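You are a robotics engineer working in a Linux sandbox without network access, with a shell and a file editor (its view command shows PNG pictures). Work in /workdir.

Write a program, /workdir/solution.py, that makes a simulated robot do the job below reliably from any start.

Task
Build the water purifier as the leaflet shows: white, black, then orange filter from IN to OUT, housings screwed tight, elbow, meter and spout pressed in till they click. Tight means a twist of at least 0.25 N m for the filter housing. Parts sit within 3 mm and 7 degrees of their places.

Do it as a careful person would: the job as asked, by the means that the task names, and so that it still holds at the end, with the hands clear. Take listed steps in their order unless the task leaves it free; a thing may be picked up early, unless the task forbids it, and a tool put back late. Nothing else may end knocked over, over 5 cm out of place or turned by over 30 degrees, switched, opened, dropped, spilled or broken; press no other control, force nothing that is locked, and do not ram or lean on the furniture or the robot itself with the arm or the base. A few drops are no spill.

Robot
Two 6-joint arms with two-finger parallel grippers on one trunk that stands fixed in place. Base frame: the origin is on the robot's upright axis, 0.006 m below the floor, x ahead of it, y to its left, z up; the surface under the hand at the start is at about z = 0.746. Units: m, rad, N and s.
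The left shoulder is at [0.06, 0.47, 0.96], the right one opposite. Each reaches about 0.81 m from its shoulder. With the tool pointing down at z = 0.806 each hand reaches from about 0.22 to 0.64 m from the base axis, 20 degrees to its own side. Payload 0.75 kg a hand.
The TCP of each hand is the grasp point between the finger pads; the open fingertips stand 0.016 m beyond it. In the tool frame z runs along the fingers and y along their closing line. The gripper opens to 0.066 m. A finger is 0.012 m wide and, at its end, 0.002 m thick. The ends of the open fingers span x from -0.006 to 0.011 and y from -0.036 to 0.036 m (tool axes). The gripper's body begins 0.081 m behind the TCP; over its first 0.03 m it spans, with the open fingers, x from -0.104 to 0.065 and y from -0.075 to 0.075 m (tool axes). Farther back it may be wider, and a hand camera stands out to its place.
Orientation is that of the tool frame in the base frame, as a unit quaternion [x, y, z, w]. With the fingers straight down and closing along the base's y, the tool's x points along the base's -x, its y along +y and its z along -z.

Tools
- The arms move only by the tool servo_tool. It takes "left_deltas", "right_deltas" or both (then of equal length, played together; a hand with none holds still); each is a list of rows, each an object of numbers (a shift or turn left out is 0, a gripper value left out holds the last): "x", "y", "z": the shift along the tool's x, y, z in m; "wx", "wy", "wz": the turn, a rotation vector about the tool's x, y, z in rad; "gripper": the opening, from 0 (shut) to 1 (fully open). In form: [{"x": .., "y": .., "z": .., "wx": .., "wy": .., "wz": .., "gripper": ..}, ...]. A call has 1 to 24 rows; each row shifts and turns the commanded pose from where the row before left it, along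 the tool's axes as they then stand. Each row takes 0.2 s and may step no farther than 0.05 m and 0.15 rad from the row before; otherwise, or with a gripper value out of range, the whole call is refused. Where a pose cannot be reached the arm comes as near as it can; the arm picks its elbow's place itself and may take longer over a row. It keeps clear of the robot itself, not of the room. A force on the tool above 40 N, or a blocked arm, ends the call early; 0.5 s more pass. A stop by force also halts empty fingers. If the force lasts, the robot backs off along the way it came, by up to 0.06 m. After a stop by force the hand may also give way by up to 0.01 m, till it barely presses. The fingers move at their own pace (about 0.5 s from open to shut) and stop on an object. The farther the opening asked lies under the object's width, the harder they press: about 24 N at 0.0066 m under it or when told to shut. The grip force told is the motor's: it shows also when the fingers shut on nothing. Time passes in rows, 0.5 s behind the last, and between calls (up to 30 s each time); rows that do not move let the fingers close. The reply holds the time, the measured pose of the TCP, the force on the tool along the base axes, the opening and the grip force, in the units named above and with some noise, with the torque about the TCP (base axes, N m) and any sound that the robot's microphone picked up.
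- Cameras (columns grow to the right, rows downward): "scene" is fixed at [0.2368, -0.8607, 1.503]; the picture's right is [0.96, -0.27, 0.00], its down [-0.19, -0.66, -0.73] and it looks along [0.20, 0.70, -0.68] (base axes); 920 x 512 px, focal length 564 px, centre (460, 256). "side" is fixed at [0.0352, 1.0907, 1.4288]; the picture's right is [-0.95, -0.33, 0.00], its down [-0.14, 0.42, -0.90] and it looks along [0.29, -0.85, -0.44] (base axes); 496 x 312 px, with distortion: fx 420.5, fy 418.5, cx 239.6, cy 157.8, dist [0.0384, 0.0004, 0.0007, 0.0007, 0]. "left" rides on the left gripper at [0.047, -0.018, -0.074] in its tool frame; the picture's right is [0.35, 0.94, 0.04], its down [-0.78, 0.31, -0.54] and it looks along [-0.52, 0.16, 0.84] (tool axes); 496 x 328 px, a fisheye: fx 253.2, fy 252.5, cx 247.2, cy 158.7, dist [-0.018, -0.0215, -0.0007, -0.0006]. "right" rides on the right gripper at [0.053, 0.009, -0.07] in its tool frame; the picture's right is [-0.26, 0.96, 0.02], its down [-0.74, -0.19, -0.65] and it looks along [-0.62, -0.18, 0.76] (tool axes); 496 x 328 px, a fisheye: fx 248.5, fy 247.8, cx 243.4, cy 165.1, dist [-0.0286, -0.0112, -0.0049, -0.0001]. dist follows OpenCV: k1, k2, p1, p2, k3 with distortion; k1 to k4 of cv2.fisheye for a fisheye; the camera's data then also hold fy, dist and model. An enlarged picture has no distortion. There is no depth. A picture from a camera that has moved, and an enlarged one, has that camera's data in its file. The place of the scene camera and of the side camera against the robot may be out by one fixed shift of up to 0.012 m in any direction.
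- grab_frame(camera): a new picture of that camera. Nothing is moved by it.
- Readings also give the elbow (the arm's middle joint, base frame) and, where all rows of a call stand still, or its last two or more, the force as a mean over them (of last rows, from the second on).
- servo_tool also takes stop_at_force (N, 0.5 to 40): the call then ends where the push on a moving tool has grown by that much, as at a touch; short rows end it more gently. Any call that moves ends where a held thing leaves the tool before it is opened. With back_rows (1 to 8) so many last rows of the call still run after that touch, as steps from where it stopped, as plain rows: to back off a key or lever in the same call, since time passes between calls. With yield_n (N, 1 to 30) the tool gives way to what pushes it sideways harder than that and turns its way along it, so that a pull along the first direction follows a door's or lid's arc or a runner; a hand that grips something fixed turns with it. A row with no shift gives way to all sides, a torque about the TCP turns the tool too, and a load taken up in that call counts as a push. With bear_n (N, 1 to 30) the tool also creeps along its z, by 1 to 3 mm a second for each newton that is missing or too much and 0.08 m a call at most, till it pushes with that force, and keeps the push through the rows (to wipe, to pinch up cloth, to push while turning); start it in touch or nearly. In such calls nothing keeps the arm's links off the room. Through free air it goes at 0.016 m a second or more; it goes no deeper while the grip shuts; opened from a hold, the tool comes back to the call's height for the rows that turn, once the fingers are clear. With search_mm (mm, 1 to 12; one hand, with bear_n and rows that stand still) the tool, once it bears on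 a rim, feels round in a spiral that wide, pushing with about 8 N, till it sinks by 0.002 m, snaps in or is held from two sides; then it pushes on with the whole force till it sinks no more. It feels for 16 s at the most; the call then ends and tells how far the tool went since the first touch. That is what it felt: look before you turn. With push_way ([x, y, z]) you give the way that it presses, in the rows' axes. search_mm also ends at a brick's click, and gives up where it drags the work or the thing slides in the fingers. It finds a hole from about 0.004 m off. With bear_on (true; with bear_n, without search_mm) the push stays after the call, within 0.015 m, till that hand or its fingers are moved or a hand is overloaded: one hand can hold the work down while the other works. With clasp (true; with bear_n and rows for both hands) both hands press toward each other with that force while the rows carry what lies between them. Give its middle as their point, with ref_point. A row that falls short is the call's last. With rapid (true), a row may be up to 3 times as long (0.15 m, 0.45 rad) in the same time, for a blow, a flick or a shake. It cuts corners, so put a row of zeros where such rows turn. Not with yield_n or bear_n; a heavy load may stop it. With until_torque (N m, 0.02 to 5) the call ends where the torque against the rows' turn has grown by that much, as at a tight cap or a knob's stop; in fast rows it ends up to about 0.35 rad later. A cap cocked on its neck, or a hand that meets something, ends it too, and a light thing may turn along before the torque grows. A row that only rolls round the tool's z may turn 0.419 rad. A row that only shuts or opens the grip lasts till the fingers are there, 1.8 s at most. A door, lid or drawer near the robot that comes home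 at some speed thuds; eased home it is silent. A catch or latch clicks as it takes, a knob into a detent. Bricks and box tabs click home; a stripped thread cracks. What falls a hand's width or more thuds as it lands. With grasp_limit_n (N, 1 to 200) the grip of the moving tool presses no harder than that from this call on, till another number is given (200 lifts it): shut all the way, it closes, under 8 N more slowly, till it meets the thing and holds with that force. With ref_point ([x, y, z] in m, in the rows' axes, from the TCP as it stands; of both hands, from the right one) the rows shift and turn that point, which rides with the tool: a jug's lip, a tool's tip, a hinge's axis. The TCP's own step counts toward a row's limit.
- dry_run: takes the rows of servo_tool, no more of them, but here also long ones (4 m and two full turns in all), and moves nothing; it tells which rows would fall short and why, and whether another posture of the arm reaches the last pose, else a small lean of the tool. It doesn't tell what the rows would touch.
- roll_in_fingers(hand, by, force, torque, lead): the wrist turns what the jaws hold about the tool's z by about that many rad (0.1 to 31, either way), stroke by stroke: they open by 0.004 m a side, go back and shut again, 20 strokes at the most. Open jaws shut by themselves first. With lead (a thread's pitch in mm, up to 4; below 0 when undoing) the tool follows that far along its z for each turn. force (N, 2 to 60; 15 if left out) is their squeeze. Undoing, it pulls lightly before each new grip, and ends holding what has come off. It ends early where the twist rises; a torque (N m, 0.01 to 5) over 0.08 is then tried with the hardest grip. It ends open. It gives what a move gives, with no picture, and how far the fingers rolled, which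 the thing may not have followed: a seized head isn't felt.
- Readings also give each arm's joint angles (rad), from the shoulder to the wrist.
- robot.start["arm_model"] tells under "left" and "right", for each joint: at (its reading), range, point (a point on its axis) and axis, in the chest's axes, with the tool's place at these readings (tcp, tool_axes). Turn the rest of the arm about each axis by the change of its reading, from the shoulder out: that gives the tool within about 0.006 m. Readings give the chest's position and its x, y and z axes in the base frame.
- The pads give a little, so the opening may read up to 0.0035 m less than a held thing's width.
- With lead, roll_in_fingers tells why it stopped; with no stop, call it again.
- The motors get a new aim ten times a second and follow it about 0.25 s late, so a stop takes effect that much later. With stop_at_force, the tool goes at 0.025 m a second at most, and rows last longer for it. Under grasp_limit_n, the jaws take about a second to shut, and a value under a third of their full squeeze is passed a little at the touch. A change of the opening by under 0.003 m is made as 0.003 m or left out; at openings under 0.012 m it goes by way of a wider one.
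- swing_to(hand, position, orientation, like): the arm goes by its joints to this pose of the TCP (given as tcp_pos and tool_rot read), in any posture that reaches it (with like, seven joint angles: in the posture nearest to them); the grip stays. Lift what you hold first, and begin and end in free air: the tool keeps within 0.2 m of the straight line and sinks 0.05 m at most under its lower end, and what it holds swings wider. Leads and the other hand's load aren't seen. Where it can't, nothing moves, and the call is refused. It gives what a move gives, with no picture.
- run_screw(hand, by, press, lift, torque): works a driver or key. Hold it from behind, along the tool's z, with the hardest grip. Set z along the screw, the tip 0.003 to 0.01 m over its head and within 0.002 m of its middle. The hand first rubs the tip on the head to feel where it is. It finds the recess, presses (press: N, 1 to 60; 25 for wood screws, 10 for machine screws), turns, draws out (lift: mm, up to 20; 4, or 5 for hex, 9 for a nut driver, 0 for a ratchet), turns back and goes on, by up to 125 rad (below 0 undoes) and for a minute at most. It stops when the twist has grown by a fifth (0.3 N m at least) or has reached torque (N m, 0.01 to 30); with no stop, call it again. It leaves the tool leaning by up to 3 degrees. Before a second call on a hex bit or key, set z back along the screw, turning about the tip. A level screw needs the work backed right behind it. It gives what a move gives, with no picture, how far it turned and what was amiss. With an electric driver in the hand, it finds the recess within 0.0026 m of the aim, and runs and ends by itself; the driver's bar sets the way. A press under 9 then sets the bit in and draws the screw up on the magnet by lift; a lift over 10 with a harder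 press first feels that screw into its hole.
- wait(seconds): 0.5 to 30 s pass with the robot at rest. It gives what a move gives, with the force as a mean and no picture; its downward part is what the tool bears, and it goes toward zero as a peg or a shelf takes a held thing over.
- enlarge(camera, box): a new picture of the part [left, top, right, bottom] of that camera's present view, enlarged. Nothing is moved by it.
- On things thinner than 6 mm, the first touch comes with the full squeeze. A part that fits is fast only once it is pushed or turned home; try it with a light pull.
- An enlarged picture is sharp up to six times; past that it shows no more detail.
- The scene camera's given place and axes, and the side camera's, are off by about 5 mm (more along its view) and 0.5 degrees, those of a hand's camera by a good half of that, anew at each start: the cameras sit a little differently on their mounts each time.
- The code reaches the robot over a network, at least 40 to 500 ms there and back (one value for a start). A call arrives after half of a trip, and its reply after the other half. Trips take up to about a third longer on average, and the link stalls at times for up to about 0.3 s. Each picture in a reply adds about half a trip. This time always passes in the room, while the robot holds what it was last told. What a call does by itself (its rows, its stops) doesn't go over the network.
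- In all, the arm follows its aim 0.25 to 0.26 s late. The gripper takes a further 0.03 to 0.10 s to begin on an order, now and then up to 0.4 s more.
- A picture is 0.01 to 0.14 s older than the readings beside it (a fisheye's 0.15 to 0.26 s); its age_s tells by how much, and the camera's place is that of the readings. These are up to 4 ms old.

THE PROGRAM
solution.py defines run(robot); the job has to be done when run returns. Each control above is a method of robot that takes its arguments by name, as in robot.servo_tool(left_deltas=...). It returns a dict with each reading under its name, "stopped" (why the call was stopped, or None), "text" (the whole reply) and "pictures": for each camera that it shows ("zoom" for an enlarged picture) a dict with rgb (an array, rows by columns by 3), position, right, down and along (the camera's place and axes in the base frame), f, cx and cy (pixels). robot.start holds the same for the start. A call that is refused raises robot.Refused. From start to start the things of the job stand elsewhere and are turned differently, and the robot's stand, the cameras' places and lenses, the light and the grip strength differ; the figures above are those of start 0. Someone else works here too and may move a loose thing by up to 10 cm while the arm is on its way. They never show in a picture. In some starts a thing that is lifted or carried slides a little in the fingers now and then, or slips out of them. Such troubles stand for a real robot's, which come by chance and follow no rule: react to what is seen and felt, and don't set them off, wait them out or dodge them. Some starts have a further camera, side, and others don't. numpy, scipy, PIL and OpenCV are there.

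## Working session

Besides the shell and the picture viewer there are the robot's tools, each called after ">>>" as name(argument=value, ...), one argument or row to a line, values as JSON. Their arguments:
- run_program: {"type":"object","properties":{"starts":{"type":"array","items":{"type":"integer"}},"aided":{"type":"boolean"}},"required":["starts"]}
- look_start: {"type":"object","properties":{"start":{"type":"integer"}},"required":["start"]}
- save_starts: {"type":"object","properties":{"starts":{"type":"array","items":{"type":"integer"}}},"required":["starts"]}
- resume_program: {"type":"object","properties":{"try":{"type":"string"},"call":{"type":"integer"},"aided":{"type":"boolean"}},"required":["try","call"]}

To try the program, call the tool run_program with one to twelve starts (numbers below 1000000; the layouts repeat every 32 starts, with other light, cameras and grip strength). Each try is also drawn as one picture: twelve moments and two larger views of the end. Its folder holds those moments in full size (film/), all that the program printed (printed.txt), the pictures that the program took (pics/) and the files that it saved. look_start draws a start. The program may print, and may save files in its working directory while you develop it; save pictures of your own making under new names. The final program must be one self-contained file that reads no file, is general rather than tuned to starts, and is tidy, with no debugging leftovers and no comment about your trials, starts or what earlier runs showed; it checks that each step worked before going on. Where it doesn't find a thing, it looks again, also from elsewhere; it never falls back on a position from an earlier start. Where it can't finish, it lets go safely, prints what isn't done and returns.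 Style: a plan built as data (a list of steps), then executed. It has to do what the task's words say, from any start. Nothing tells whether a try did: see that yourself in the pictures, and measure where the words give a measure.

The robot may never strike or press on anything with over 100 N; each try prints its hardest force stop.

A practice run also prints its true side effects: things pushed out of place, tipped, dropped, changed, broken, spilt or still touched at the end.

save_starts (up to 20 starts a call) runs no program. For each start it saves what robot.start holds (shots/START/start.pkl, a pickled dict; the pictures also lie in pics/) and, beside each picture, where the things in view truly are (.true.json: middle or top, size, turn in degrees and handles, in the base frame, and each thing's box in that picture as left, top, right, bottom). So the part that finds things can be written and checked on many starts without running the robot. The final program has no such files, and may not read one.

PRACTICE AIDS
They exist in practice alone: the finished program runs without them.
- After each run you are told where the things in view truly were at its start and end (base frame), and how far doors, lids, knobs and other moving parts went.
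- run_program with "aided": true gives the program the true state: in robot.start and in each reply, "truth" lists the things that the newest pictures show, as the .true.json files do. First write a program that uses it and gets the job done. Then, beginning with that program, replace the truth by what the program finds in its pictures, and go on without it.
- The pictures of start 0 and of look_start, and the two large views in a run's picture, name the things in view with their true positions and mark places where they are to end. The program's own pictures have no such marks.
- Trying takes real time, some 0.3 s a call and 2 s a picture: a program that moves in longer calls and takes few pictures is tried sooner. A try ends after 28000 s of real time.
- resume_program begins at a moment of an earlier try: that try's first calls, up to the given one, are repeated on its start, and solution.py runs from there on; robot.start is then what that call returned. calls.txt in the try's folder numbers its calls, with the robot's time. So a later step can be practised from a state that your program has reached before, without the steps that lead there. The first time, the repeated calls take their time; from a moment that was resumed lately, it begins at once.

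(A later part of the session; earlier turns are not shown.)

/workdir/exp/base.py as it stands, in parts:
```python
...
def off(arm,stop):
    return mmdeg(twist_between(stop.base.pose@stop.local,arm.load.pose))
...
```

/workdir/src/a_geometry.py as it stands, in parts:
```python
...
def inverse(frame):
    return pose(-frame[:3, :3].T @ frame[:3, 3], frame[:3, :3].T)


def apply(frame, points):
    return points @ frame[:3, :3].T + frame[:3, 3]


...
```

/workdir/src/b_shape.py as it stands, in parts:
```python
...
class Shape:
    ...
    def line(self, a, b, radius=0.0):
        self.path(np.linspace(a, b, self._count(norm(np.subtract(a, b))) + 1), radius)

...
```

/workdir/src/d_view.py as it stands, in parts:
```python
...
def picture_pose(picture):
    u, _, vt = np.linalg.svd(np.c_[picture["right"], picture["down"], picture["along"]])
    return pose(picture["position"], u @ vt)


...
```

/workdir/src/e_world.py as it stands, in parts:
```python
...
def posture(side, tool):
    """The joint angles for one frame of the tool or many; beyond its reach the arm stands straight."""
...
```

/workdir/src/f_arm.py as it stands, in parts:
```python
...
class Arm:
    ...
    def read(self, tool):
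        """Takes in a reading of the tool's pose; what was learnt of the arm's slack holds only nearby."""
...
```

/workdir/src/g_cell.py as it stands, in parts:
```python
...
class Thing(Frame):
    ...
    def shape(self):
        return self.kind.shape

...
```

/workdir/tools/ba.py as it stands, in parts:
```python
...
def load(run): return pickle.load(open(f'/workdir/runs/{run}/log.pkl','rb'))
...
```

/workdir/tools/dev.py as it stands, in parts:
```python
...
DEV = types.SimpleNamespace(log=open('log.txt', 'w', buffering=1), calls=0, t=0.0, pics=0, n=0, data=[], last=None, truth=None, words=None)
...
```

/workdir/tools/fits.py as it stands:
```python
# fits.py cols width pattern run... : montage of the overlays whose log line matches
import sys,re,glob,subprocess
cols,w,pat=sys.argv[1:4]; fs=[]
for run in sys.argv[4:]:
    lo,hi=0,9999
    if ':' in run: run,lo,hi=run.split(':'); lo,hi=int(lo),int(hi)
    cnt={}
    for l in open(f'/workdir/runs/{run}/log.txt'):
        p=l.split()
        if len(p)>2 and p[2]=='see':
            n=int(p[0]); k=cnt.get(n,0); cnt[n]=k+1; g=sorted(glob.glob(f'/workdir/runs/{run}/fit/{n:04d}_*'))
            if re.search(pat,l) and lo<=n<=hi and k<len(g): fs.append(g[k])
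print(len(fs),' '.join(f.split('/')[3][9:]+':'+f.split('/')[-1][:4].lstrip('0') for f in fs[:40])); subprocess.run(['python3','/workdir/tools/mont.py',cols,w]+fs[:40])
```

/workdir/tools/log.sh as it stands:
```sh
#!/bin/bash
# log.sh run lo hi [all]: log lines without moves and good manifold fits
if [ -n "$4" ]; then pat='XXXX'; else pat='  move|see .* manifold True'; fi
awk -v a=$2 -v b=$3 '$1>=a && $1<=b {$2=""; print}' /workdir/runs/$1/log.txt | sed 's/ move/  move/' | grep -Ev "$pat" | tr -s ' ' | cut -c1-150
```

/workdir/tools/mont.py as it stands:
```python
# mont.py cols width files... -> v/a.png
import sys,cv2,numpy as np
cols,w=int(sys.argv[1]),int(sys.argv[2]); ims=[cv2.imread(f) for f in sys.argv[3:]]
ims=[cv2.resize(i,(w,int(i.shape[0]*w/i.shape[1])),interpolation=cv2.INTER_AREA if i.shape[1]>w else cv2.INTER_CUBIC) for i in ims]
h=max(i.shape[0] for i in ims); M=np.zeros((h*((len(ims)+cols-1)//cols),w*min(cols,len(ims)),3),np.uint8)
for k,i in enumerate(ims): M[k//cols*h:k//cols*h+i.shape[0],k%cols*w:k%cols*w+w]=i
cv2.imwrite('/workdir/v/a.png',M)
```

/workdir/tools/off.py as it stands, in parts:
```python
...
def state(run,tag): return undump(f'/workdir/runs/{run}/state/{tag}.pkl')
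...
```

>>> run_program(
  starts=[0,1,3,4,5,6],
)

```text
start 0: the program ran to its end; ended at 1078 s after 710 calls; force stops 1, the hardest at 40 N; side effects: none; picture: runs/021_start0/film.png
truly, at the start (base frame, m): sealing ring middle [0.335, -0.027, 0.763], turned 99.0 degrees; white filter middle [0.454, -0.326, 0.794], turned 52.0 degrees; filter plug middle [0.516, -0.413, 0.755], turned -53.0 degrees; sealing ring middle [0.346, -0.117, 0.763], turned 97.0 degrees; black filter middle [0.593, -0.472, 0.794], turned -7.0 degrees; filter plug middle [0.675, 0.083, 0.755], turned 20.0 degrees; sealing ring middle [0.356, -0.206, 0.763], turned -64.0 degrees; orange filter middle [0.416, -0.414, 0.794], turned 152.0 degrees; filter plug middle [0.47, -0.499, 0.755], turned 16.0 degrees; inlet strainer middle [0.565, -0.561, 0.755], turned -157.0 degrees; flow restrictor middle [0.316, -0.321, 0.755], turned 160.0 degrees; filter housing middle [0.669, 0.235, 0.776], turned 96.0 degrees; filter housing middle [0.4, 0.363, 0.776], turned -162.0 degrees; filter housing middle [0.514, 0.181, 0.776], turned -75.0 degrees; inlet elbow middle [0.361, 0.259, 0.755], turned 60.0 degrees; pressure meter middle [0.583, 0.075, 0.767], turned -111.0 degrees
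truly, at the end (base frame, m): sealing ring middle [0.543, -0.046, 0.779], turned 113.0 degrees; white filter middle [0.543, -0.047, 0.84], turned -109.0 degrees; filter plug middle [0.547, -0.137, 0.889], turned 158.0 degrees; sealing ring middle [0.548, -0.228, 0.779], turned -90.0 degrees; black filter middle [0.546, -0.137, 0.84], turned 104.0 degrees; filter plug middle [0.548, -0.226, 0.888], turned -43.0 degrees; sealing ring middle [0.545, -0.137, 0.779], turned 72.0 degrees; orange filter middle [0.548, -0.226, 0.84], turned -37.0 degrees; filter plug middle [0.543, -0.047, 0.888], turned -172.0 degrees; inlet strainer middle [0.565, -0.561, 0.755], turned -157.0 degrees; flow restrictor middle [0.316, -0.321, 0.755], turned 160.0 degrees; filter housing middle [0.362, 0.054, 0.808], turned 153.0 degrees; filter housing middle [0.543, -0.047, 0.843], turned 160.0 degrees; filter housing middle [0.545, -0.137, 0.843], turned -129.0 degrees; inlet elbow middle [0.361, 0.259, 0.755], turned 60.0 degrees; pressure meter middle [0.583, 0.075, 0.767], turned -111.0 degrees
FAILED 17 screw a housing tight over the orange filter 697:something held left arm up|698:something held left arm up|698:no free way for arm|699:something held left arm up|702:housing needs another hold|704:something held left arm up|706:something held left arm up|708:something held left arm up
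calls 710 pics 190 sim 1077s cpu 46s mem 256MB

start 1: the program ran to its end; ended at 1054 s after 693 calls; force stops 0; side effects: none; picture: runs/021_start1/film.png
truly, at the start (base frame, m): sealing ring middle [0.384, 0.002, 0.765], turned -91.0 degrees; white filter middle [0.662, -0.125, 0.796], turned -47.0 degrees; filter plug middle [0.575, -0.255, 0.757], turned -30.0 degrees; sealing ring middle [0.379, -0.088, 0.765], turned -98.0 degrees; black filter middle [0.618, -0.331, 0.796], turned -26.0 degrees; filter plug middle [0.685, 0.114, 0.757], turned -90.0 degrees; sealing ring middle [0.374, -0.178, 0.765], turned -112.0 degrees; orange filter middle [0.502, -0.285, 0.796], turned 15.0 degrees; filter plug middle [0.726, -0.428, 0.757], turned 13.0 degrees; inlet strainer middle [0.457, -0.357, 0.757], turned 38.0 degrees; flow restrictor middle [0.501, -0.336, 0.757], turned 88.0 degrees; filter housing middle [0.66, 0.026, 0.778], turned 82.0 degrees; filter housing middle [0.462, 0.501, 0.778], turned 150.0 degrees; filter housing middle [0.524, 0.385, 0.778], turned 4.0 degrees; inlet elbow middle [0.347, 0.302, 0.758], turned 121.0 degrees; pressure meter middle [0.687, 0.398, 0.769], turned -3.0 degrees
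truly, at the end (base frame, m): sealing ring middle [0.558, 0.073, 0.781], turned -115.0 degrees; white filter middle [0.559, 0.074, 0.842], turned -71.0 degrees; filter plug middle [0.558, 0.074, 0.89], turned -64.0 degrees; sealing ring middle [0.566, -0.015, 0.781], turned -86.0 degrees; black filter middle [0.566, -0.017, 0.842], turned -50.0 degrees; filter plug middle [0.576, -0.108, 0.891], turned -16.0 degrees; sealing ring middle [0.574, -0.106, 0.781], turned 79.0 degrees; orange filter middle [0.575, -0.107, 0.843], turned 178.0 degrees; filter plug middle [0.565, -0.018, 0.89], turned 78.0 degrees; inlet strainer middle [0.457, -0.357, 0.757], turned 38.0 degrees; flow restrictor middle [0.501, -0.336, 0.757], turned 88.0 degrees; filter housing middle [0.672, -0.024, 0.778], turned -174.0 degrees; filter housing middle [0.566, -0.016, 0.845], turned 165.0 degrees; filter housing middle [0.559, 0.074, 0.845], turned 96.0 degrees; inlet elbow middle [0.347, 0.302, 0.758], turned 121.0 degrees; pressure meter middle [0.687, 0.398, 0.769], turned -3.0 degrees
FAILED 17 screw a housing tight over the orange filter 188:housing is not where it was|690:no hand can bring housing to its place|690:no hand can bring housing to its place|690:no hand can bring housing to its place|690:no hand can bring housing to its place|690:no hand can bring housing to its place|690:no hand can bring housing to its place|690:no hand can bring housing to its place
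calls 693 pics 197 sim 1053s cpu 55s mem 311MB

start 3: the program ran to its end; ended at 1665 s after 936 calls; force stops 0; side effects: none; picture: runs/021_start3/film.png
truly, at the start (base frame, m): sealing ring middle [0.323, -0.09, 0.765], turned -86.0 degrees; white filter middle [0.424, -0.435, 0.796], turned -17.0 degrees; filter plug middle [0.467, -0.328, 0.757], turned -79.0 degrees; sealing ring middle [0.324, -0.177, 0.765], turned 71.0 degrees; black filter middle [0.644, -0.181, 0.796], turned 19.0 degrees; filter plug middle [0.496, -0.297, 0.757], turned 31.0 degrees; sealing ring middle [0.327, -0.265, 0.765], turned 92.0 degrees; orange filter middle [0.576, -0.345, 0.796], turned -93.0 degrees; filter plug middle [0.668, -0.335, 0.757], turned 20.0 degrees; inlet strainer middle [0.585, -0.109, 0.757], turned -106.0 degrees; flow restrictor middle [0.604, -0.267, 0.757], turned -158.0 degrees; filter housing middle [0.374, 0.369, 0.778], turned 157.0 degrees; filter housing middle [0.6, 0.188, 0.778], turned 62.0 degrees; filter housing middle [0.452, 0.257, 0.778], turned 12.0 degrees; inlet elbow middle [0.492, 0.127, 0.758], turned 112.0 degrees; pressure meter middle [0.505, 0.364, 0.769], turned 4.0 degrees
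truly, at the end (base frame, m): sealing ring middle [0.516, -0.187, 0.781], turned -24.0 degrees; white filter middle [0.495, -0.008, 0.842], turned -179.0 degrees; filter plug middle [0.494, -0.008, 0.89], turned -121.0 degrees; sealing ring middle [0.495, -0.009, 0.781], turned -91.0 degrees; black filter middle [0.506, -0.097, 0.842], turned -34.0 degrees; filter plug middle [0.506, -0.097, 0.89], turned 50.0 degrees; sealing ring middle [0.506, -0.098, 0.781], turned -132.0 degrees; orange filter middle [0.517, -0.187, 0.842], turned 154.0 degrees; filter plug middle [0.518, -0.187, 0.89], turned 148.0 degrees; filter housing middle [0.506, -0.098, 0.845], turned 154.0 degrees; filter housing middle [0.516, -0.188, 0.845], turned -41.0 degrees; filter housing middle [0.495, -0.009, 0.845], turned 173.0 degrees; inlet elbow middle [0.413, 0.024, 0.825], turned -84.0 degrees; pressure meter middle [0.423, -0.063, 0.801], turned 102.0 degrees; outlet spout middle [0.42, -0.234, 0.857], turned -84.0 degrees
DONE 633:no free way for arm|658:no free way for arm|658:no free way for arm
calls 936 pics 256 sim 1663s cpu 63s mem 268MB

start 4: the program ran to its end; ended at 1324 s after 917 calls; force stops 0; side effects: none; picture: runs/021_start4/film.png
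truly, at the start (base frame, m): sealing ring middle [0.3, -0.055, 0.753], turned 102.0 degrees; white filter middle [0.503, -0.623, 0.784], turned -110.0 degrees; filter plug middle [0.498, -0.489, 0.745], turned 161.0 degrees; sealing ring middle [0.314, -0.149, 0.753], turned -103.0 degrees; black filter middle [0.42, -0.418, 0.784], turned -172.0 degrees; filter plug middle [0.245, -0.23, 0.745], turned 74.0 degrees; sealing ring middle [0.329, -0.234, 0.753], turned 95.0 degrees; orange filter middle [0.537, -0.334, 0.784], turned -136.0 degrees; filter plug middle [0.347, -0.323, 0.745], turned -168.0 degrees; inlet strainer middle [0.249, 0.06, 0.746], turned -166.0 degrees; flow restrictor middle [0.324, -0.511, 0.746], turned 4.0 degrees; filter housing middle [0.568, 0.115, 0.766], turned 127.0 degrees; filter housing middle [0.363, 0.386, 0.766], turned -84.0 degrees; filter housing middle [0.43, 0.106, 0.766], turned 130.0 degrees; inlet elbow middle [0.322, 0.251, 0.747], turned 156.0 degrees; pressure meter middle [0.258, 0.293, 0.758], turned 50.0 degrees
truly, at the end (base frame, m): sealing ring middle [0.487, -0.037, 0.769], turned 105.0 degrees; white filter middle [0.486, -0.037, 0.83], turned 149.0 degrees; filter plug middle [0.486, -0.038, 0.878], turned 3.0 degrees; sealing ring middle [0.502, -0.216, 0.769], turned -42.0 degrees; black filter middle [0.494, -0.127, 0.83], turned -8.0 degrees; filter plug middle [0.502, -0.217, 0.878], turned 48.0 degrees; sealing ring middle [0.494, -0.127, 0.769], turned -91.0 degrees; orange filter middle [0.502, -0.216, 0.83], turned 58.0 degrees; filter plug middle [0.494, -0.127, 0.878], turned 14.0 degrees; inlet strainer middle [0.406, -0.009, 0.776], turned 96.0 degrees; flow restrictor middle [0.428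, -0.258, 0.776], turned 171.0 degrees; filter housing middle [0.502, -0.216, 0.833], turned -26.0 degrees; filter housing middle [0.494, -0.127, 0.833], turned 146.0 degrees; filter housing middle [0.487, -0.037, 0.833], turned 95.0 degrees; inlet elbow middle [0.481, 0.004, 0.776], turned 110.0 degrees; pressure meter middle [0.258, 0.293, 0.758], turned 50.0 degrees
FAILED 21 click the elbow into IN 204:white filter did not go down into its place|431:housing slid in fingers|841:elbow needs another hold|913:no hand can bring elbow to its place|913:no hand can bring elbow to its place|913:no hand can bring elbow to its place|913:no hand can bring elbow to its place|913:no hand can bring elbow to its place|913:no hand can bring elbow to its place
calls 917 pics 286 sim 1323s cpu 72s mem 270MB

start 5: the program ran to its end; ended at 951 s after 650 calls; force stops 0; side effects: none; picture: runs/021_start5/film.png
truly, at the start (base frame, m): sealing ring middle [0.288, 0.019, 0.76], turned -77.0 degrees; white filter middle [0.36, -0.308, 0.791], turned -105.0 degrees; filter plug middle [0.59, -0.313, 0.752], turned 13.0 degrees; sealing ring middle [0.31, -0.068, 0.76], turned -79.0 degrees; black filter middle [0.327, -0.412, 0.791], turned -60.0 degrees; filter plug middle [0.617, -0.452, 0.752], turned -28.0 degrees; sealing ring middle [0.332, -0.155, 0.76], turned 104.0 degrees; orange filter middle [0.509, -0.328, 0.791], turned -87.0 degrees; filter plug middle [0.612, -0.104, 0.752], turned -151.0 degrees; inlet strainer middle [0.597, -0.173, 0.753], turned -79.0 degrees; flow restrictor middle [0.527, 0.133, 0.753], turned 151.0 degrees; filter housing middle [0.595, 0.045, 0.773], turned -57.0 degrees; filter housing middle [0.404, 0.373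, 0.773], turned 14.0 degrees; filter housing middle [0.711, 0.251, 0.773], turned -70.0 degrees; inlet elbow middle [0.329, 0.101, 0.753], turned -76.0 degrees; pressure meter middle [0.542, 0.215, 0.765], turned -55.0 degrees
truly, at the end (base frame, m): sealing ring middle [0.487, -0.003, 0.776], turned -45.0 degrees; white filter middle [0.487, -0.001, 0.838], turned 148.0 degrees; filter plug middle [0.489, -0.092, 0.887], turned 113.0 degrees; sealing ring middle [0.487, -0.092, 0.776], turned 41.0 degrees; black filter middle [0.488, -0.092, 0.838], turned -180.0 degrees; sealing ring middle [0.488, -0.182, 0.776], turned 165.0 degrees; orange filter middle [0.489, -0.182, 0.837], turned 3.0 degrees; filter plug middle [0.49, -0.182, 0.887], turned 89.0 degrees; inlet strainer middle [0.597, -0.173, 0.753], turned -79.0 degrees; flow restrictor middle [0.527, 0.133, 0.753], turned 151.0 degrees; filter housing middle [0.487, -0.092, 0.84], turned 137.0 degrees; filter housing middle [0.486, -0.002, 0.84], turned 114.0 degrees; filter housing middle [0.69, 0.248, 0.773], turned -160.0 degrees; inlet elbow middle [0.329, 0.101, 0.753], turned -76.0 degrees; pressure meter middle [0.542, 0.215, 0.765], turned -55.0 degrees; outlet spout middle [0.304, 0.18, 0.807], turned -120.0 degrees
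FAILED 17 screw a housing tight over the orange filter 385:housing slipped out of fingers|613:no free way for arm|613:no free way for arm|613:no free way for arm|624:housing needs another hold|636:no free way for arm|636:no free way for arm|636:no free way for arm
calls 650 pics 184 sim 951s cpu 51s mem 277MB

start 6: the program ran to its end; ended at 1712 s after 1027 calls; force stops 0; side effects: none; picture: runs/021_start6/film.png
truly, at the start (base frame, m): sealing ring middle [0.381, -0.022, 0.754], turned 105.0 degrees; white filter middle [0.618, -0.27, 0.785], turned 71.0 degrees; filter plug middle [0.405, -0.273, 0.746], turned -68.0 degrees; sealing ring middle [0.406, -0.114, 0.754], turned -76.0 degrees; black filter middle [0.453, -0.445, 0.785], turned -121.0 degrees; filter plug middle [0.526, -0.415, 0.746], turned -168.0 degrees; sealing ring middle [0.43, -0.201, 0.754], turned 105.0 degrees; orange filter middle [0.713, -0.117, 0.785], turned -107.0 degrees; filter plug middle [0.428, -0.35, 0.746], turned -54.0 degrees; inlet strainer middle [0.366, 0.348, 0.747], turned 93.0 degrees; flow restrictor middle [0.704, -0.559, 0.747], turned -149.0 degrees; filter housing middle [0.659, 0.136, 0.767], turned -65.0 degrees; filter housing middle [0.529, 0.211, 0.767], turned 101.0 degrees; filter housing middle [0.482, 0.408, 0.767], turned 66.0 degrees; inlet elbow middle [0.485, 0.114, 0.747], turned 137.0 degrees; pressure meter middle [0.718, 0.329, 0.759], turned 27.0 degrees
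truly, at the end (base frame, m): sealing ring middle [0.575, 0.014, 0.77], turned 122.0 degrees; white filter middle [0.574, 0.013, 0.832], turned 79.0 degrees; filter plug middle [0.596, -0.167, 0.88], turned 109.0 degrees; sealing ring middle [0.585, -0.077, 0.77], turned -77.0 degrees; black filter middle [0.586, -0.075, 0.832], turned 18.0 degrees; filter plug middle [0.573, 0.013, 0.88], turned -161.0 degrees; sealing ring middle [0.594, -0.166, 0.77], turned -97.0 degrees; orange filter middle [0.595, -0.166, 0.832], turned -70.0 degrees; filter plug middle [0.586, -0.074, 0.88], turned 62.0 degrees; inlet strainer middle [0.493, 0.039, 0.777], turned -174.0 degrees; flow restrictor middle [0.521, -0.209, 0.777], turned -171.0 degrees; filter housing middle [0.575, 0.013, 0.834], turned 175.0 degrees; filter housing middle [0.595, -0.166, 0.834], turned 24.0 degrees; filter housing middle [0.585, -0.076, 0.834], turned 141.0 degrees; inlet elbow middle [0.493, 0.047, 0.814], turned -84.0 degrees; pressure meter middle [0.502, -0.04, 0.791], turned -7.0 degrees
DONE 866:fingers missed spout
calls 1027 pics 264 sim 1711s cpu 56s mem 283MB
```

```bash
cd /workdir && python3 - <<'E'
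import cv2
im=cv2.imread('runs/021_start6/film.png'); print(im.shape); h=im.shape[0]; cv2.imwrite('v/a.png',im[int(h*0.58):])
E
ls v | head -30; tail -3 runs/021_start6/calls.txt | cut -c1-300
```

```text
(1000, 1280, 3)
a.png
b.png
1025 1710.6 s servo_tool
1026 1711.0 s enlarge
1027 1711.4 s enlarge
```

View /workdir/v/a.png

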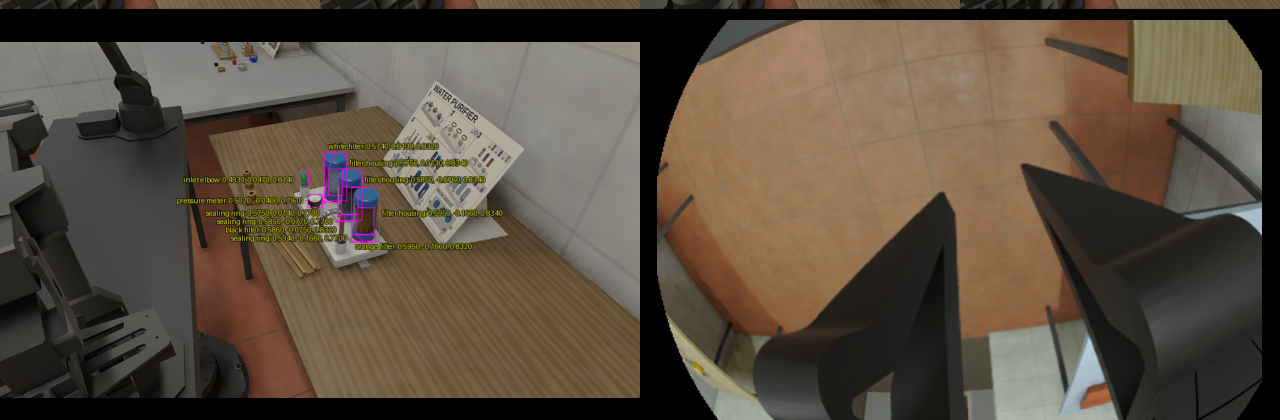

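```bash
cd /workdir && ls runs/021_start6/snap runs/021_start3/snap pics | head -20; ls runs/00[1-3]_start*/ | head -40; grep -l . runs/00[1-3]*/*.png 2>/dev/null | head
```

```text
pics:

runs/021_start3/snap:
0935_end_scene.jpg
0936_end_side.jpg

runs/021_start6/snap:
1026_end_scene.jpg
1027_end_side.jpg
runs/001_start0/:
calls.txt
film.png
pics
printed.txt
solution.py

runs/003_start0/:
calls.txt
film.png
printed.txt
solution.py

runs/003_start1/:
calls.txt
film.png
printed.txt
solution.py

runs/003_start2/:
calls.txt
film.png
printed.txt
solution.py

runs/003_start3/:
calls.txt
film.png
printed.txt
solution.py
runs/001_start0/film.png
runs/003_start0/film.png
runs/003_start1/film.png
runs/003_start2/film.png
runs/003_start3/film.png
```

```bash
cd /workdir && grep -m2 -n 'leaflet' runs/021_start3/log.txt; ls runs/021_start3/pics | head -30 | xargs; ls runs/001_start0/pics | xargs
```

```text
5:  12   11.8   search scene leaflet 1/1 0.4s
000_left.json 000_left.png 000_right.json 000_right.png 000_scene.json 000_scene.png 000_side.json 000_side.png 005_zoom.json 005_zoom.png 006_zoom.json 006_zoom.png 007_zoom.json 007_zoom.png 008_zoom.json 008_zoom.png 009_zoom.json 009_zoom.png 011_zoom.json 011_zoom.png 012_zoom.json 012_zoom.png 013_zoom.json 013_zoom.png 014_zoom.json 014_zoom.png 015_zoom.json 015_zoom.png 016_zoom.json 016_zoom.png
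001_zoom.png 002_zoom.png 003_zoom.png 004_zoom.png 005_zoom.png 006_zoom.png 007_zoom.png 008_zoom.png 009_zoom.png 012_zoom.png
```

```bash
cd /workdir && python3 tools/mont.py 3 500 runs/001_start0/pics/00[1-3]_zoom.png runs/021_start3/snap/* runs/021_start6/snap/*scene*
```

```text
(no output)
```

View /workdir/v/a.png

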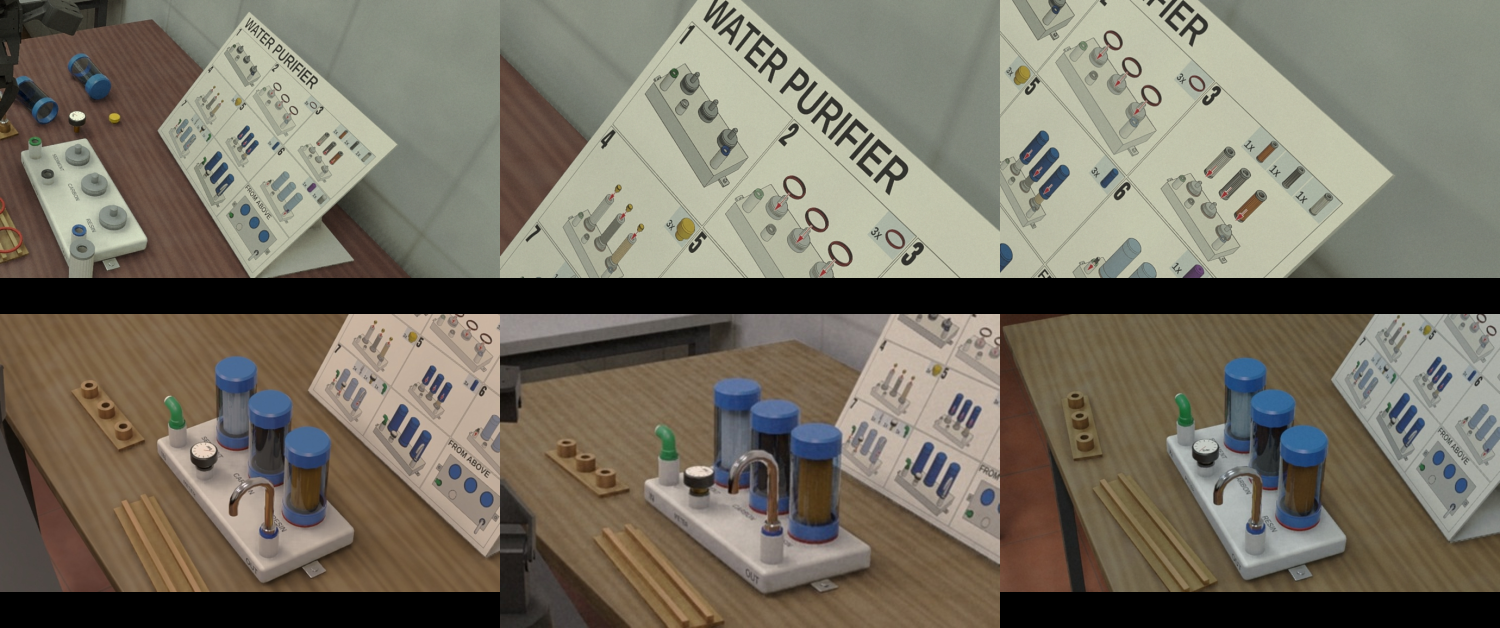

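```bash
cd /workdir && tools/log.sh 021_start0 678 700 all | cut -c1-140; echo; tools/log.sh 021_start1 180 200 | cut -c1-140; echo; tools/log.sh 021_start4 835 915 | grep -v ' at \[' | cut -c1-140
```

```text
678 move right 5 err [ 0.7 4.4 -9.4 -0.4 0.2 0.8] F [ 0.5 1.1 -5.9] T [0.12, -0.23, 0.04] op 66.0 push 0
679 see right manifold True e1.00 c0.97 s0.03 [-0.4 0.1 -0. -0. -0. -0.1]
679 see right housing True e0.87 c0.96 s0.83 [ 0. -0.6 -0.5 0.4 -0.1 -0.1]
680 see scene manifold True e0.83 c0.98 s0.24 [ 0.1 0.1 0. 0. -0.1 0. ]
680 see scene housing True e0.95 c0.91 s0.77 [ 0.2 -0.2 0.4 -0. 0.1 -0. ]
681 see side manifold True e0.91 c0.88 s0.44 [ 0.1 -0. -0. 0. 0. 0. ]
681 see side housing True e0.92 c0.93 s0.97 [-0.1 -0.2 -0.3 -0.4 -0.2 0.2]
681 SEEN housing True [-0.3 89.9 5. 0.2 0.2 -0. ]
681 STEP 17 screw a housing tight over the orange filter
681 LEG housing 5.9 0.3s left tilt 30>90 w57 from [666.2 237.6 776.5] to [355.1 60.3 0. ] yaw -30 False
684 move right 28 err [ 8.6 -5. -1.5 -0.6 0.1 0.7] F [ 3. -7.7 3.6] T [-0.28, 0.07, -0.02] op 66.0
686 move left 33 err [ 2.6 0.5 -5.2 0.3 -0. -0.4] F [ 3.1 -2.4 4.4] T [0.11, 0.24, 0.11] op 66.0
687 see left housing True e0.65 c0.89 s0.90 [ 3.2 -5.7 -4.1 0.4 0.3 -0.1]
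688 move left 2 err [ 2. 3.6 -1.1 -0.2 0.2 0.1] F [-14.5 8.2 3.9] T [0.21, 0.13, 0.05] op 66.0
689 see left housing True e0.62 c0.89 s0.83 [ 1.1 -2.2 -1.9 -0. -0.1 0.1]
690 move left 1 err [-0.4 2.1 -1. -0.1 0.2 0.1] F [-15.9 8.6 3.2] T [0.15, 0.04, 0.04] op 66.0
691 move left 1 err [-0.2 -0.2 -0.2 -0.1 0. 0.1] F [-18. 9.3 2.7] T [-0.17, -0.23, -0.1] op 66.0
692 move left 1 err [ 0.1 -0.5 -0. -0. -0.1 0.1] F [-17.7 11.2 3. ] T [-0.08, -0.26, -0.11] op 66.0
693 CLOSED housing op 55.9 of 57.0 [-0.5 0. 0. -0.1 0. -0.1]
694 move left 3 err [-0.5 0.2 -5. 0.4 0.5 -0. ] F [ 2.4 -1.5 -7.8] T [-0.07, -0.22, -0.09] op 55.9
695 see left housing True e0.91 c0.84 s0.73 [-0.8 0.1 0.2 0.3 0.3 -0.3]
695 INHAND housing [-0.5 -0.1 -0.5 0.4 -0. 0.1]
695 LEG housing 4.1 0.3s left held tilt 30>90 w57 from [667. 238.1 806.5] to [355.1 60.3 0. ] yaw -30 False
697 TROUBLE something held the left arm up
697 LEG housing 4.8 0.3s left held tilt 91>90 w57 from [356.7 56.4 845.8] to [355.1 60.3 0. ] yaw -30 False
698 TROUBLE something held the left arm up
698 LEG housing 5.4 0.4s left held tilt 91>90 w57 from [356.7 56.4 845.9] to [515.1 80.3 0. ] yaw -120 False
698 TROUBLE no free way for the arm
699 TROUBLE something held the left arm up
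700 move left 1 err [ 0.8 -3.4 10.4 0.7 -0.2 0.1] F [-0.9 2.9 -3.8] T [-0.03, 0.18, -0.15] op 55.9 push 0

181 see side ring True e0.97 c0.13 s0.33 [-0.4 -0.3 -0.4 -0.2 -0.1 -0.1]
181 SEEN ring True [ 0.3 -89.8 0.2 0. 0. 0.1]
181 STEP 7 set aside the parts that would get out of reach
181 LEG plug 3.0 0.2s right tilt 30>30 w24 from [ 567.9 -255.5 757.3] to [ 0. -90. 102.5] yaw 130 True
181 LEG plug 6.6 0.4s left tilt 50>50 w24 from [677.2 113.4 757.3] to [497.2 -41.6 29.8] yaw 30 False
181 LEG housing inf 0.4s
186 see left housing False e0.33 c0.20 s1.00 [13.5 -3. 8.9 4.7 7.6 -3.6]
187 see scene housing False e0.25 c0.03 s0.99 [-13.7 1.6 -1.5 -0.7 3.3 4.9]
188 see side housing False e0.31 c0.18 s0.74 [-7.4 -1.2 0.5 -1.5 8.9 4.1]
188 TROUBLE the housing is not where it was
188 LEG plug 3.0 0.2s right tilt 30>30 w24 from [ 567.9 -255.5 757.3] to [ 0. -90. 102.5] yaw 130 True
188 LEG plug 6.6 0.3s left tilt 50>50 w24 from [677.2 113.4 757.3] to [497.2 -41.6 29.8] yaw 30 False
193 search left housing 1/1 1.0s
193 LOCATED housing True [652.6 25.4 778.2] [664.8 -24.1 778.2] [ 0.1 -1. -0. ]
193 LEG housing inf 0.3s
193 LEG restrictor 2.1 0.5s right tilt 10>10 w12 from [ 494.4 -335.8 757.9] to [ -78. -125. 31.] yaw -0 True
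193 LEG spout 5.3 2.8s left tilt 28>30 w12 from [468.1 178.9 809.1] to [-78. 45. 6.] yaw -120 False
193 LEG elbow 4.4 0.2s left tilt 14>80 w33 from [339.3 300.2 758.7] to [-78. 125. 24.] yaw -90 False
193 STEP 8 set the white filter on its spigot
193 LEG white filter 2.9 0.0s right tilt 50>50 w38 from [ 655.3 -124.8 796.4] to [ 0. 90. 16.] yaw -30 True
197 see right white filter True e0.78 c0.99 s1.00 [-1.5 -0.7 0.2 0.3 -0.5 0. ]
199 see right white filter True e0.78 c1.00 s1.00 [-0.1 -0.1 0.5 0.2 -0.2 -0. ]

835 see side spout True e0.85 c0.70 s0.79 [-0.2 -2.1 -0.7 0. -0.6 0.3]
835 SEEN spout True [ -78.4 -126. 20.4 -0.1 0.2 179.4]
835 STEP 21 click the elbow into IN
835 LEG elbow 2.1 0.0s left tilt 35>40 w33 from [324.5 256.3 747.1] to [-78. 125. 21.] yaw 90 True
839 see left elbow False e0.48 c0.34 s0.92 [ -1.2 -1. -17.2 -6.1 -10.3 -1.9]
840 see scene elbow True e0.58 c0.66 s0.52 [ -2.4 -12.8 13.5 -0.3 -5.6 4.2]
841 see side elbow True e0.94 c0.46 s0.49 [ 0.5 4.3 3.8 -1.8 1.6 -3.7]
841 TROUBLE the elbow needs another hold
841 LEG elbow 2.3 0.0s left tilt 20>50 w33 from [328.3 275.5 741.7] to [-78. 125. 21.] yaw 90 True
845 see left elbow False e0.36 c0.22 s1.00 [11.8 -0.3 1.4 -0.3 3.1 10.6]
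846 see scene elbow True e0.73 c0.53 s1.00 [ 9.3 10.5 4. -15.9 10.2 3.1]
847 see side elbow True e0.86 c0.53 s0.44 [-2.2 0.6 1.5 0.5 -1.8 0.7]
849 see left elbow False e0.37 c0.30 s1.00 [ 5.1 -1.6 1.1 0.1 -0.6 2.9]
850 see scene elbow True e0.77 c0.55 s1.00 [ 2.1 3.5 1. -5.3 2.1 1.7]
851 see side elbow True e0.86 c0.64 s0.42 [-2.1 0.1 0.4 0.4 -2.2 0.5]
855 CLOSED elbow op 29.6 of 33.0 [ 0. -1. 1.1 0.3 -0.1 0. ]
857 see left elbow False e0.32 c0.24 s0.97 [-1.9 -1.5 -1.1 0.1 1.3 -0.3]
858 see left elbow False e0.35 c0.25 s0.97 [-1.3 -0.6 4.1 -6.9 2.8 -0.1]
859 see left elbow False e0.47 c0.60 s0.57 [-11.1 37.4 17.2 -34.7 -9.6 -3.7]
859 INHAND elbow [0. 0. 0. 0. 0. 0.]
859 LEG elbow 2.0 0.0s left held tilt 2>50 w31 from [330.8 269.7 773.1] to [-78. 125. 21.] yaw 90 True
864 see left elbow False e0.60 c0.25 s0.96 [-2.4 -1.3 -0.9 1.5 1.5 -1.3]
865 see scene elbow False e0.17 c0.23 s0.60 [-2.5 0.8 -0.6 -0.3 0.6 -1.5]
866 see side elbow False e0.14 c0.04 s0.59 [-2.8 -2.4 -1.3 -0.4 -0.1 0.7]
867 see left elbow False e0.55 c0.26 s0.88 [ 0.3 -1.5 -0.9 6. 5.6 1.1]
868 see scene elbow False e0.15 c0.44 s0.55 [-3.7 14.2 11.1 -5.2 -5.6 4.6]
869 see side elbow False e0.22 c0.04 s0.61 [-16.8 -11. -9.5 -12.9 -5.2 31.4]
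870 see left elbow False e0.36 c0.04 s1.00 [ 0.5 -14.9 -2.8 -40.3 -9.1 -3.9]
871 see scene elbow False e0.33 c0.24 s0.40 [ -4.7 25.6 24.4 -7.3 -10.7 8.7]
872 see side elbow False e0.39 c0.49 s0.76 [ 17.2 -52.4 -0.2 18.5 3.8 -34.4]
872 INHAND elbow [0. 0. 0. 0. 0. 0.]
893 see left elbow False e0.41 c0.46 s0.82 [ 0.3 3.7 1.7 4.3 -0.4 0.6]
894 see scene elbow None e0.26 c0.21 s0.59 [ 2.4 2.9 2.6 2.1 1.9 -1.9]
895 see side elbow False e0.28 c0.16 s0.44 [ 1. 7. 1.4 -0.2 7.1 4.1]
895 SEEN elbow False None
901 see right elbow False e0.09 c0.36 s0.70 [ 1.5 -0.8 0.8 -0. -0.8 -0.7]
902 see scene elbow False e0.06 c0.39 s0.67 [-1.7 1. 1. -1.2 1.7 -1.4]
903 see side elbow False e0.20 c0.29 s0.42 [ 0.6 8.1 1.6 -0.8 5.3 3. ]
903 SEEN elbow False None
905 search right elbow 0/1 0.4s
910 see right elbow False e0.45 c0.18 s0.84 [ 2.3 -0.4 1.2 -0.4 -1.9 -1.3]
911 see scene elbow False e0.11 c0.42 s0.69 [-1. -0.7 -0.6 -0.6 0.7 -0.5]
912 see side elbow False e0.19 c0.16 s0.43 [ 1.1 7.1 1.5 -1.2 6. 5.5]
912 SEEN elbow False None
913 search right elbow 1/1 0.5s
913 LOCATED elbow True [402.2 -5.9 813.1] [477.7 -0.8 776.4] [ 0.9 0.3 -0. ]
913 LEG elbow inf 0.3s
913 TROUBLE no hand can bring the elbow to its place
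913 LEG elbow inf 0.3s
913 TROUBLE no hand can bring the elbow to its place
913 LEG elbow inf 0.3s
913 TROUBLE no hand can bring the elbow to its place
913 LEG elbow inf 0.3s
913 TROUBLE no hand can bring the elbow to its place
913 LEG elbow inf 0.3s
913 TROUBLE no hand can bring the elbow to its place
913 LEG elbow inf 0.3s
913 TROUBLE no hand can bring the elbow to its place
915 FAILED 21 click the elbow into IN
```

```bash
cd /workdir && python3 tools/fits.py 5 290 'elbow' 021_start4:838:866; cp v/a.png v/b.png; grep -n 'elbow [01]/1' runs/021_start4/log.txt | head; python3 tools/mont.py 2 700 runs/021_start0/film/11* runs/021_start0/snap/*scene*; tools/log.sh 021_start0 700 710 all | cut -c1-170
```

```text
15 4:839 4:840 4:841 4:845 4:846 4:847 4:849 4:850 4:851 4:857 4:858 4:859 4:864 4:865 4:866
13:  25    9.7   search scene elbow 0/1 0.4s
17:  45    9.7   search side elbow 1/1 0.5s
1240: 905 1303.0   search right elbow 0/1 0.4s
1249: 913 1312.6   search right elbow 1/1 0.5s
700 move left 1 err [ 0.8 -3.4 10.4 0.7 -0.2 0.1] F [-0.9 2.9 -3.8] T [-0.03, 0.18, -0.15] op 55.9 push 0
702 move left 5 err [ 1.8 -5.4 23.4 -0.4 -0.4 0.3] F [ 2.3 -10.9 -6.5] T [-0.03, -0.29, 0.14] op 66.0 push 0
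702 TROUBLE the housing needs another hold
704 TROUBLE something held the left arm up
706 TROUBLE something held the left arm up
708 TROUBLE something held the left arm up
708 FAILED 17 screw a housing tight over the orange filter
710 calls 710 pics 190 sim 1077s cpu 46s mem 256MB
```

View /workdir/v/b.png

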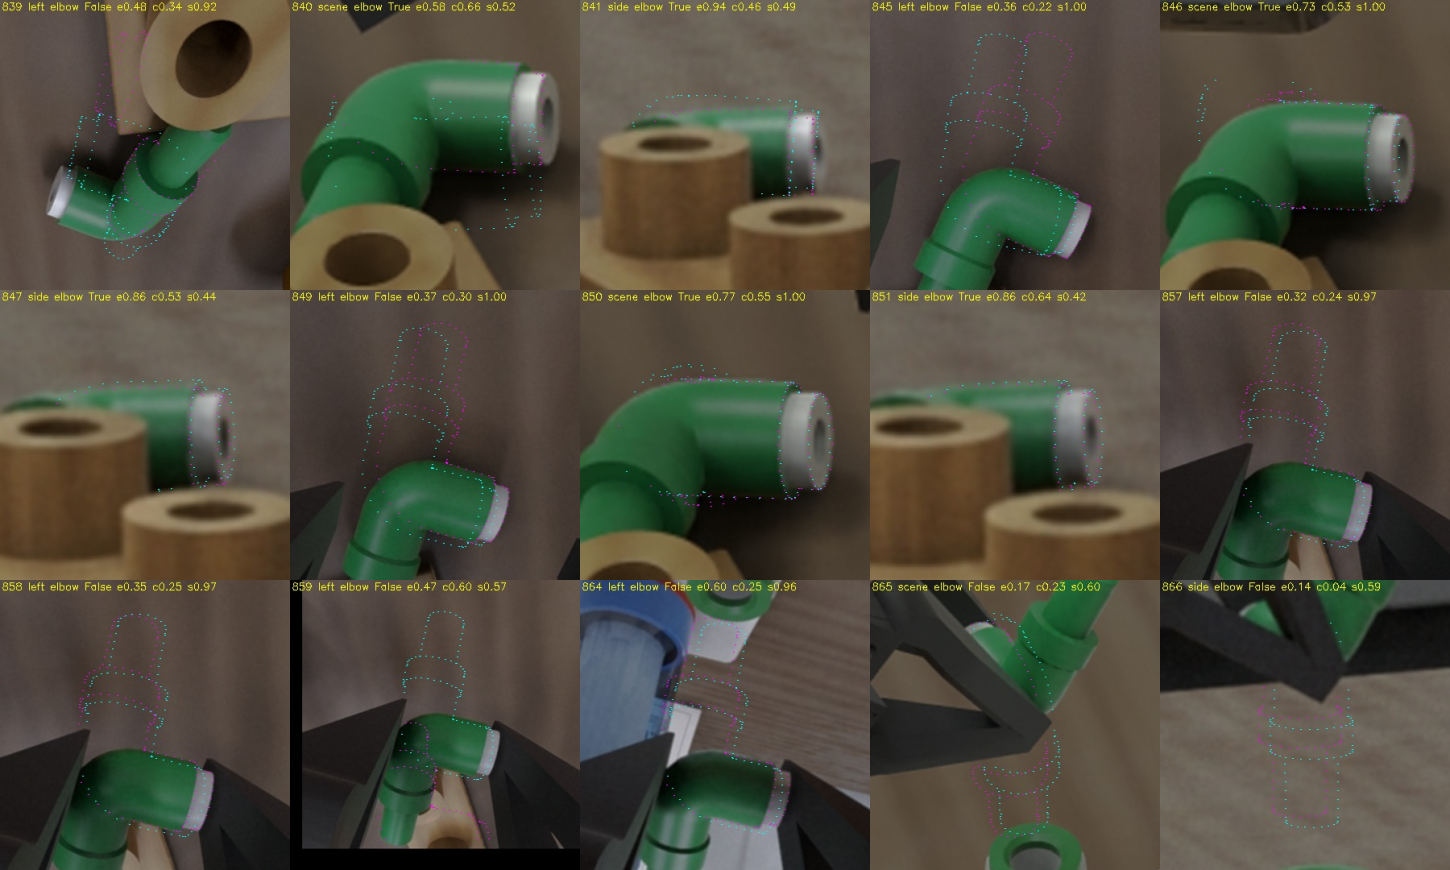

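View /workdir/v/a.png

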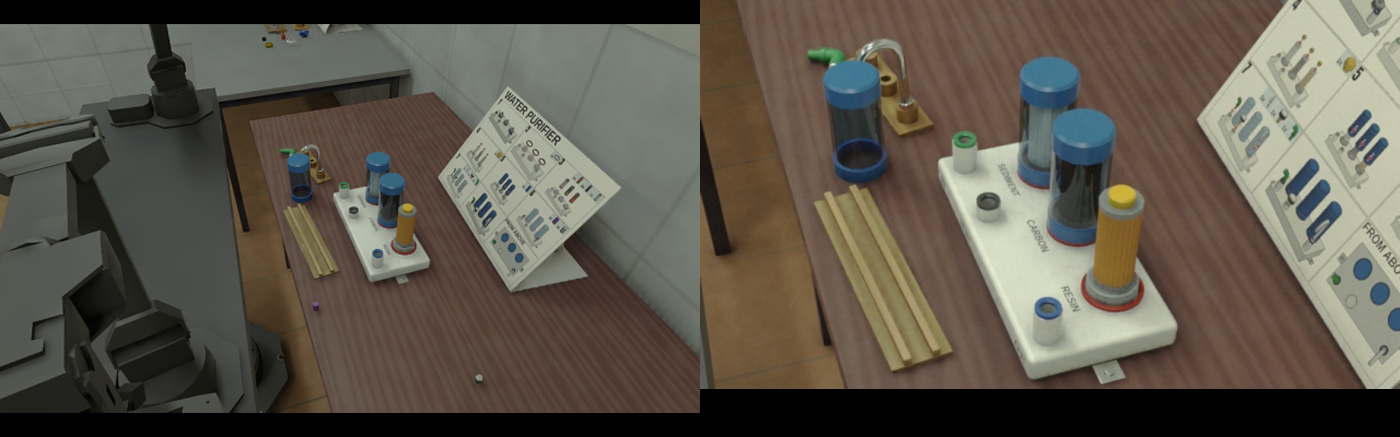

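```bash
cd /workdir && grep -h STOPPED runs/021_start*/log.txt | grep -v 'torque grew' | cut -c1-220; cat > /tmp/a.py <<'E'
exec(open('/workdir/tools/off.py').read())
w=state('021_start0','s17'); print(DEV.last['text'][:900]); print([k for k in DEV.last if 'left' not in k and 'right' not in k])
a=w.cell.arms['left']; np.set_printoptions(precision=3)
for H in a.shunned: print(H[:3,3],H[:3,2],H[:3,0],a.posture(H))
ims=[]
for n,name in ((0,'scene'),(0,'side'),(1,'scene'),(6,'scene')):
    p=f'/workdir/shots/{n}/pics/000_{name}.png'
    d=json.load(open(p[:-4]+'.json')); im=cv2.imread(p); k=920/im.shape[1]; im=cv2.resize(im,None,fx=k,fy=k); T=inverse(picture_pose(d))
    pr=lambda q:tuple(((lambda v:v[:2]/v[2]*d['f']+(d['cx'],d['cy']))(apply(T,np.array(q)))*k).astype(int).tolist())
    for x in (.1,.15,.2): cv2.line(im,pr((x,-.6,.833)),pr((x,.6,.833)),(0,255,255),1)
    cv2.line(im,pr((-.3,.6,.833)),pr((.2,.6,.833)),(0,255,255),1)
    cv2.imwrite(f'/tmp/p{len(ims)}.png',im); ims.append(1)
E
python3 /tmp/a.py; python3 tools/mont.py 2 760 /tmp/p[0-3].png
```

```text
 578  836.2 STOPPED stopped in row 2 (left hand): the force on the tool passed its limit at 40 N (the readings are from after the stop); the commanded pose is now the measured one
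 385  489.2 STOPPED stopped in row 4 (left hand): the held thing left the tool; the commanded pose is now the measured one
time: 1069.4
left_tcp_pos: [0.2319, -0.0234, 1.0071]
left_tool_rot: [-0.448, 0.873, -0.144, 0.125]
left_contact_force: [3.8, -16.8, 3.4]
left_wrist_torque: [0.26, 0.2, 0.09]
left_opening: 0.066
left_finger_force: 0.0
left_joint angles: [1.354, 0.422, 0.0, 1.204, -0.326, 1.304, 2.354]
left_elbow: [0.098, 0.297, 1.2088]
right_tcp_pos: [0.1096, -0.7233, 1.0976]
right_tool_rot: [0.611, 0.792, -0.011, -0.003]
right_contact_force: [2.2, -6.7, 3.4]
right_wrist_torque: [-0.21, 0.05, -0.01]
right_opening: 0.066
right_finger_force: 0.0
right_joint angles: [-1.361, -0.333, 0.0, 1.789, -0.021, 1.677, -0.051]
right_elbow: [0.051, -0.429, 1.263]
left joints allow a turn about the tool's z of: [5.411, -0.698]
chest position: [-0.0002, -0.0, 0.96]
chest axes: [[1.0, 0.0, 0.0], [0.0, 1.0, 0.0], [0.0, 0.0, 1.0]]
stops so far: 1, the hardest at 40 N
['stopped', 'text', 'time', 'chest position', 'chest axes', 'stops so far']
[0.349 0.06  0.835] [1.    0.008 0.008] [ 0.008  0.005 -1.   ] [-1.357  0.915  1.717  1.754  1.478 -2.636]
[0.349 0.06  0.835] [1.    0.008 0.008] [ 0.008  0.005 -1.   ] [-1.357  0.915  1.717  1.754  1.478 -2.636]
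[0.515 0.087 0.835] [ 0.008 -1.     0.008] [ 0.005 -0.008 -1.   ] [-0.385  1.048  1.366 -1.877  1.318  2.46 ]
[0.349 0.06  0.835] [1.    0.013 0.008] [ 0.008  0.005 -1.   ] [-1.358  0.916  1.712  1.748  1.48  -2.632]
```

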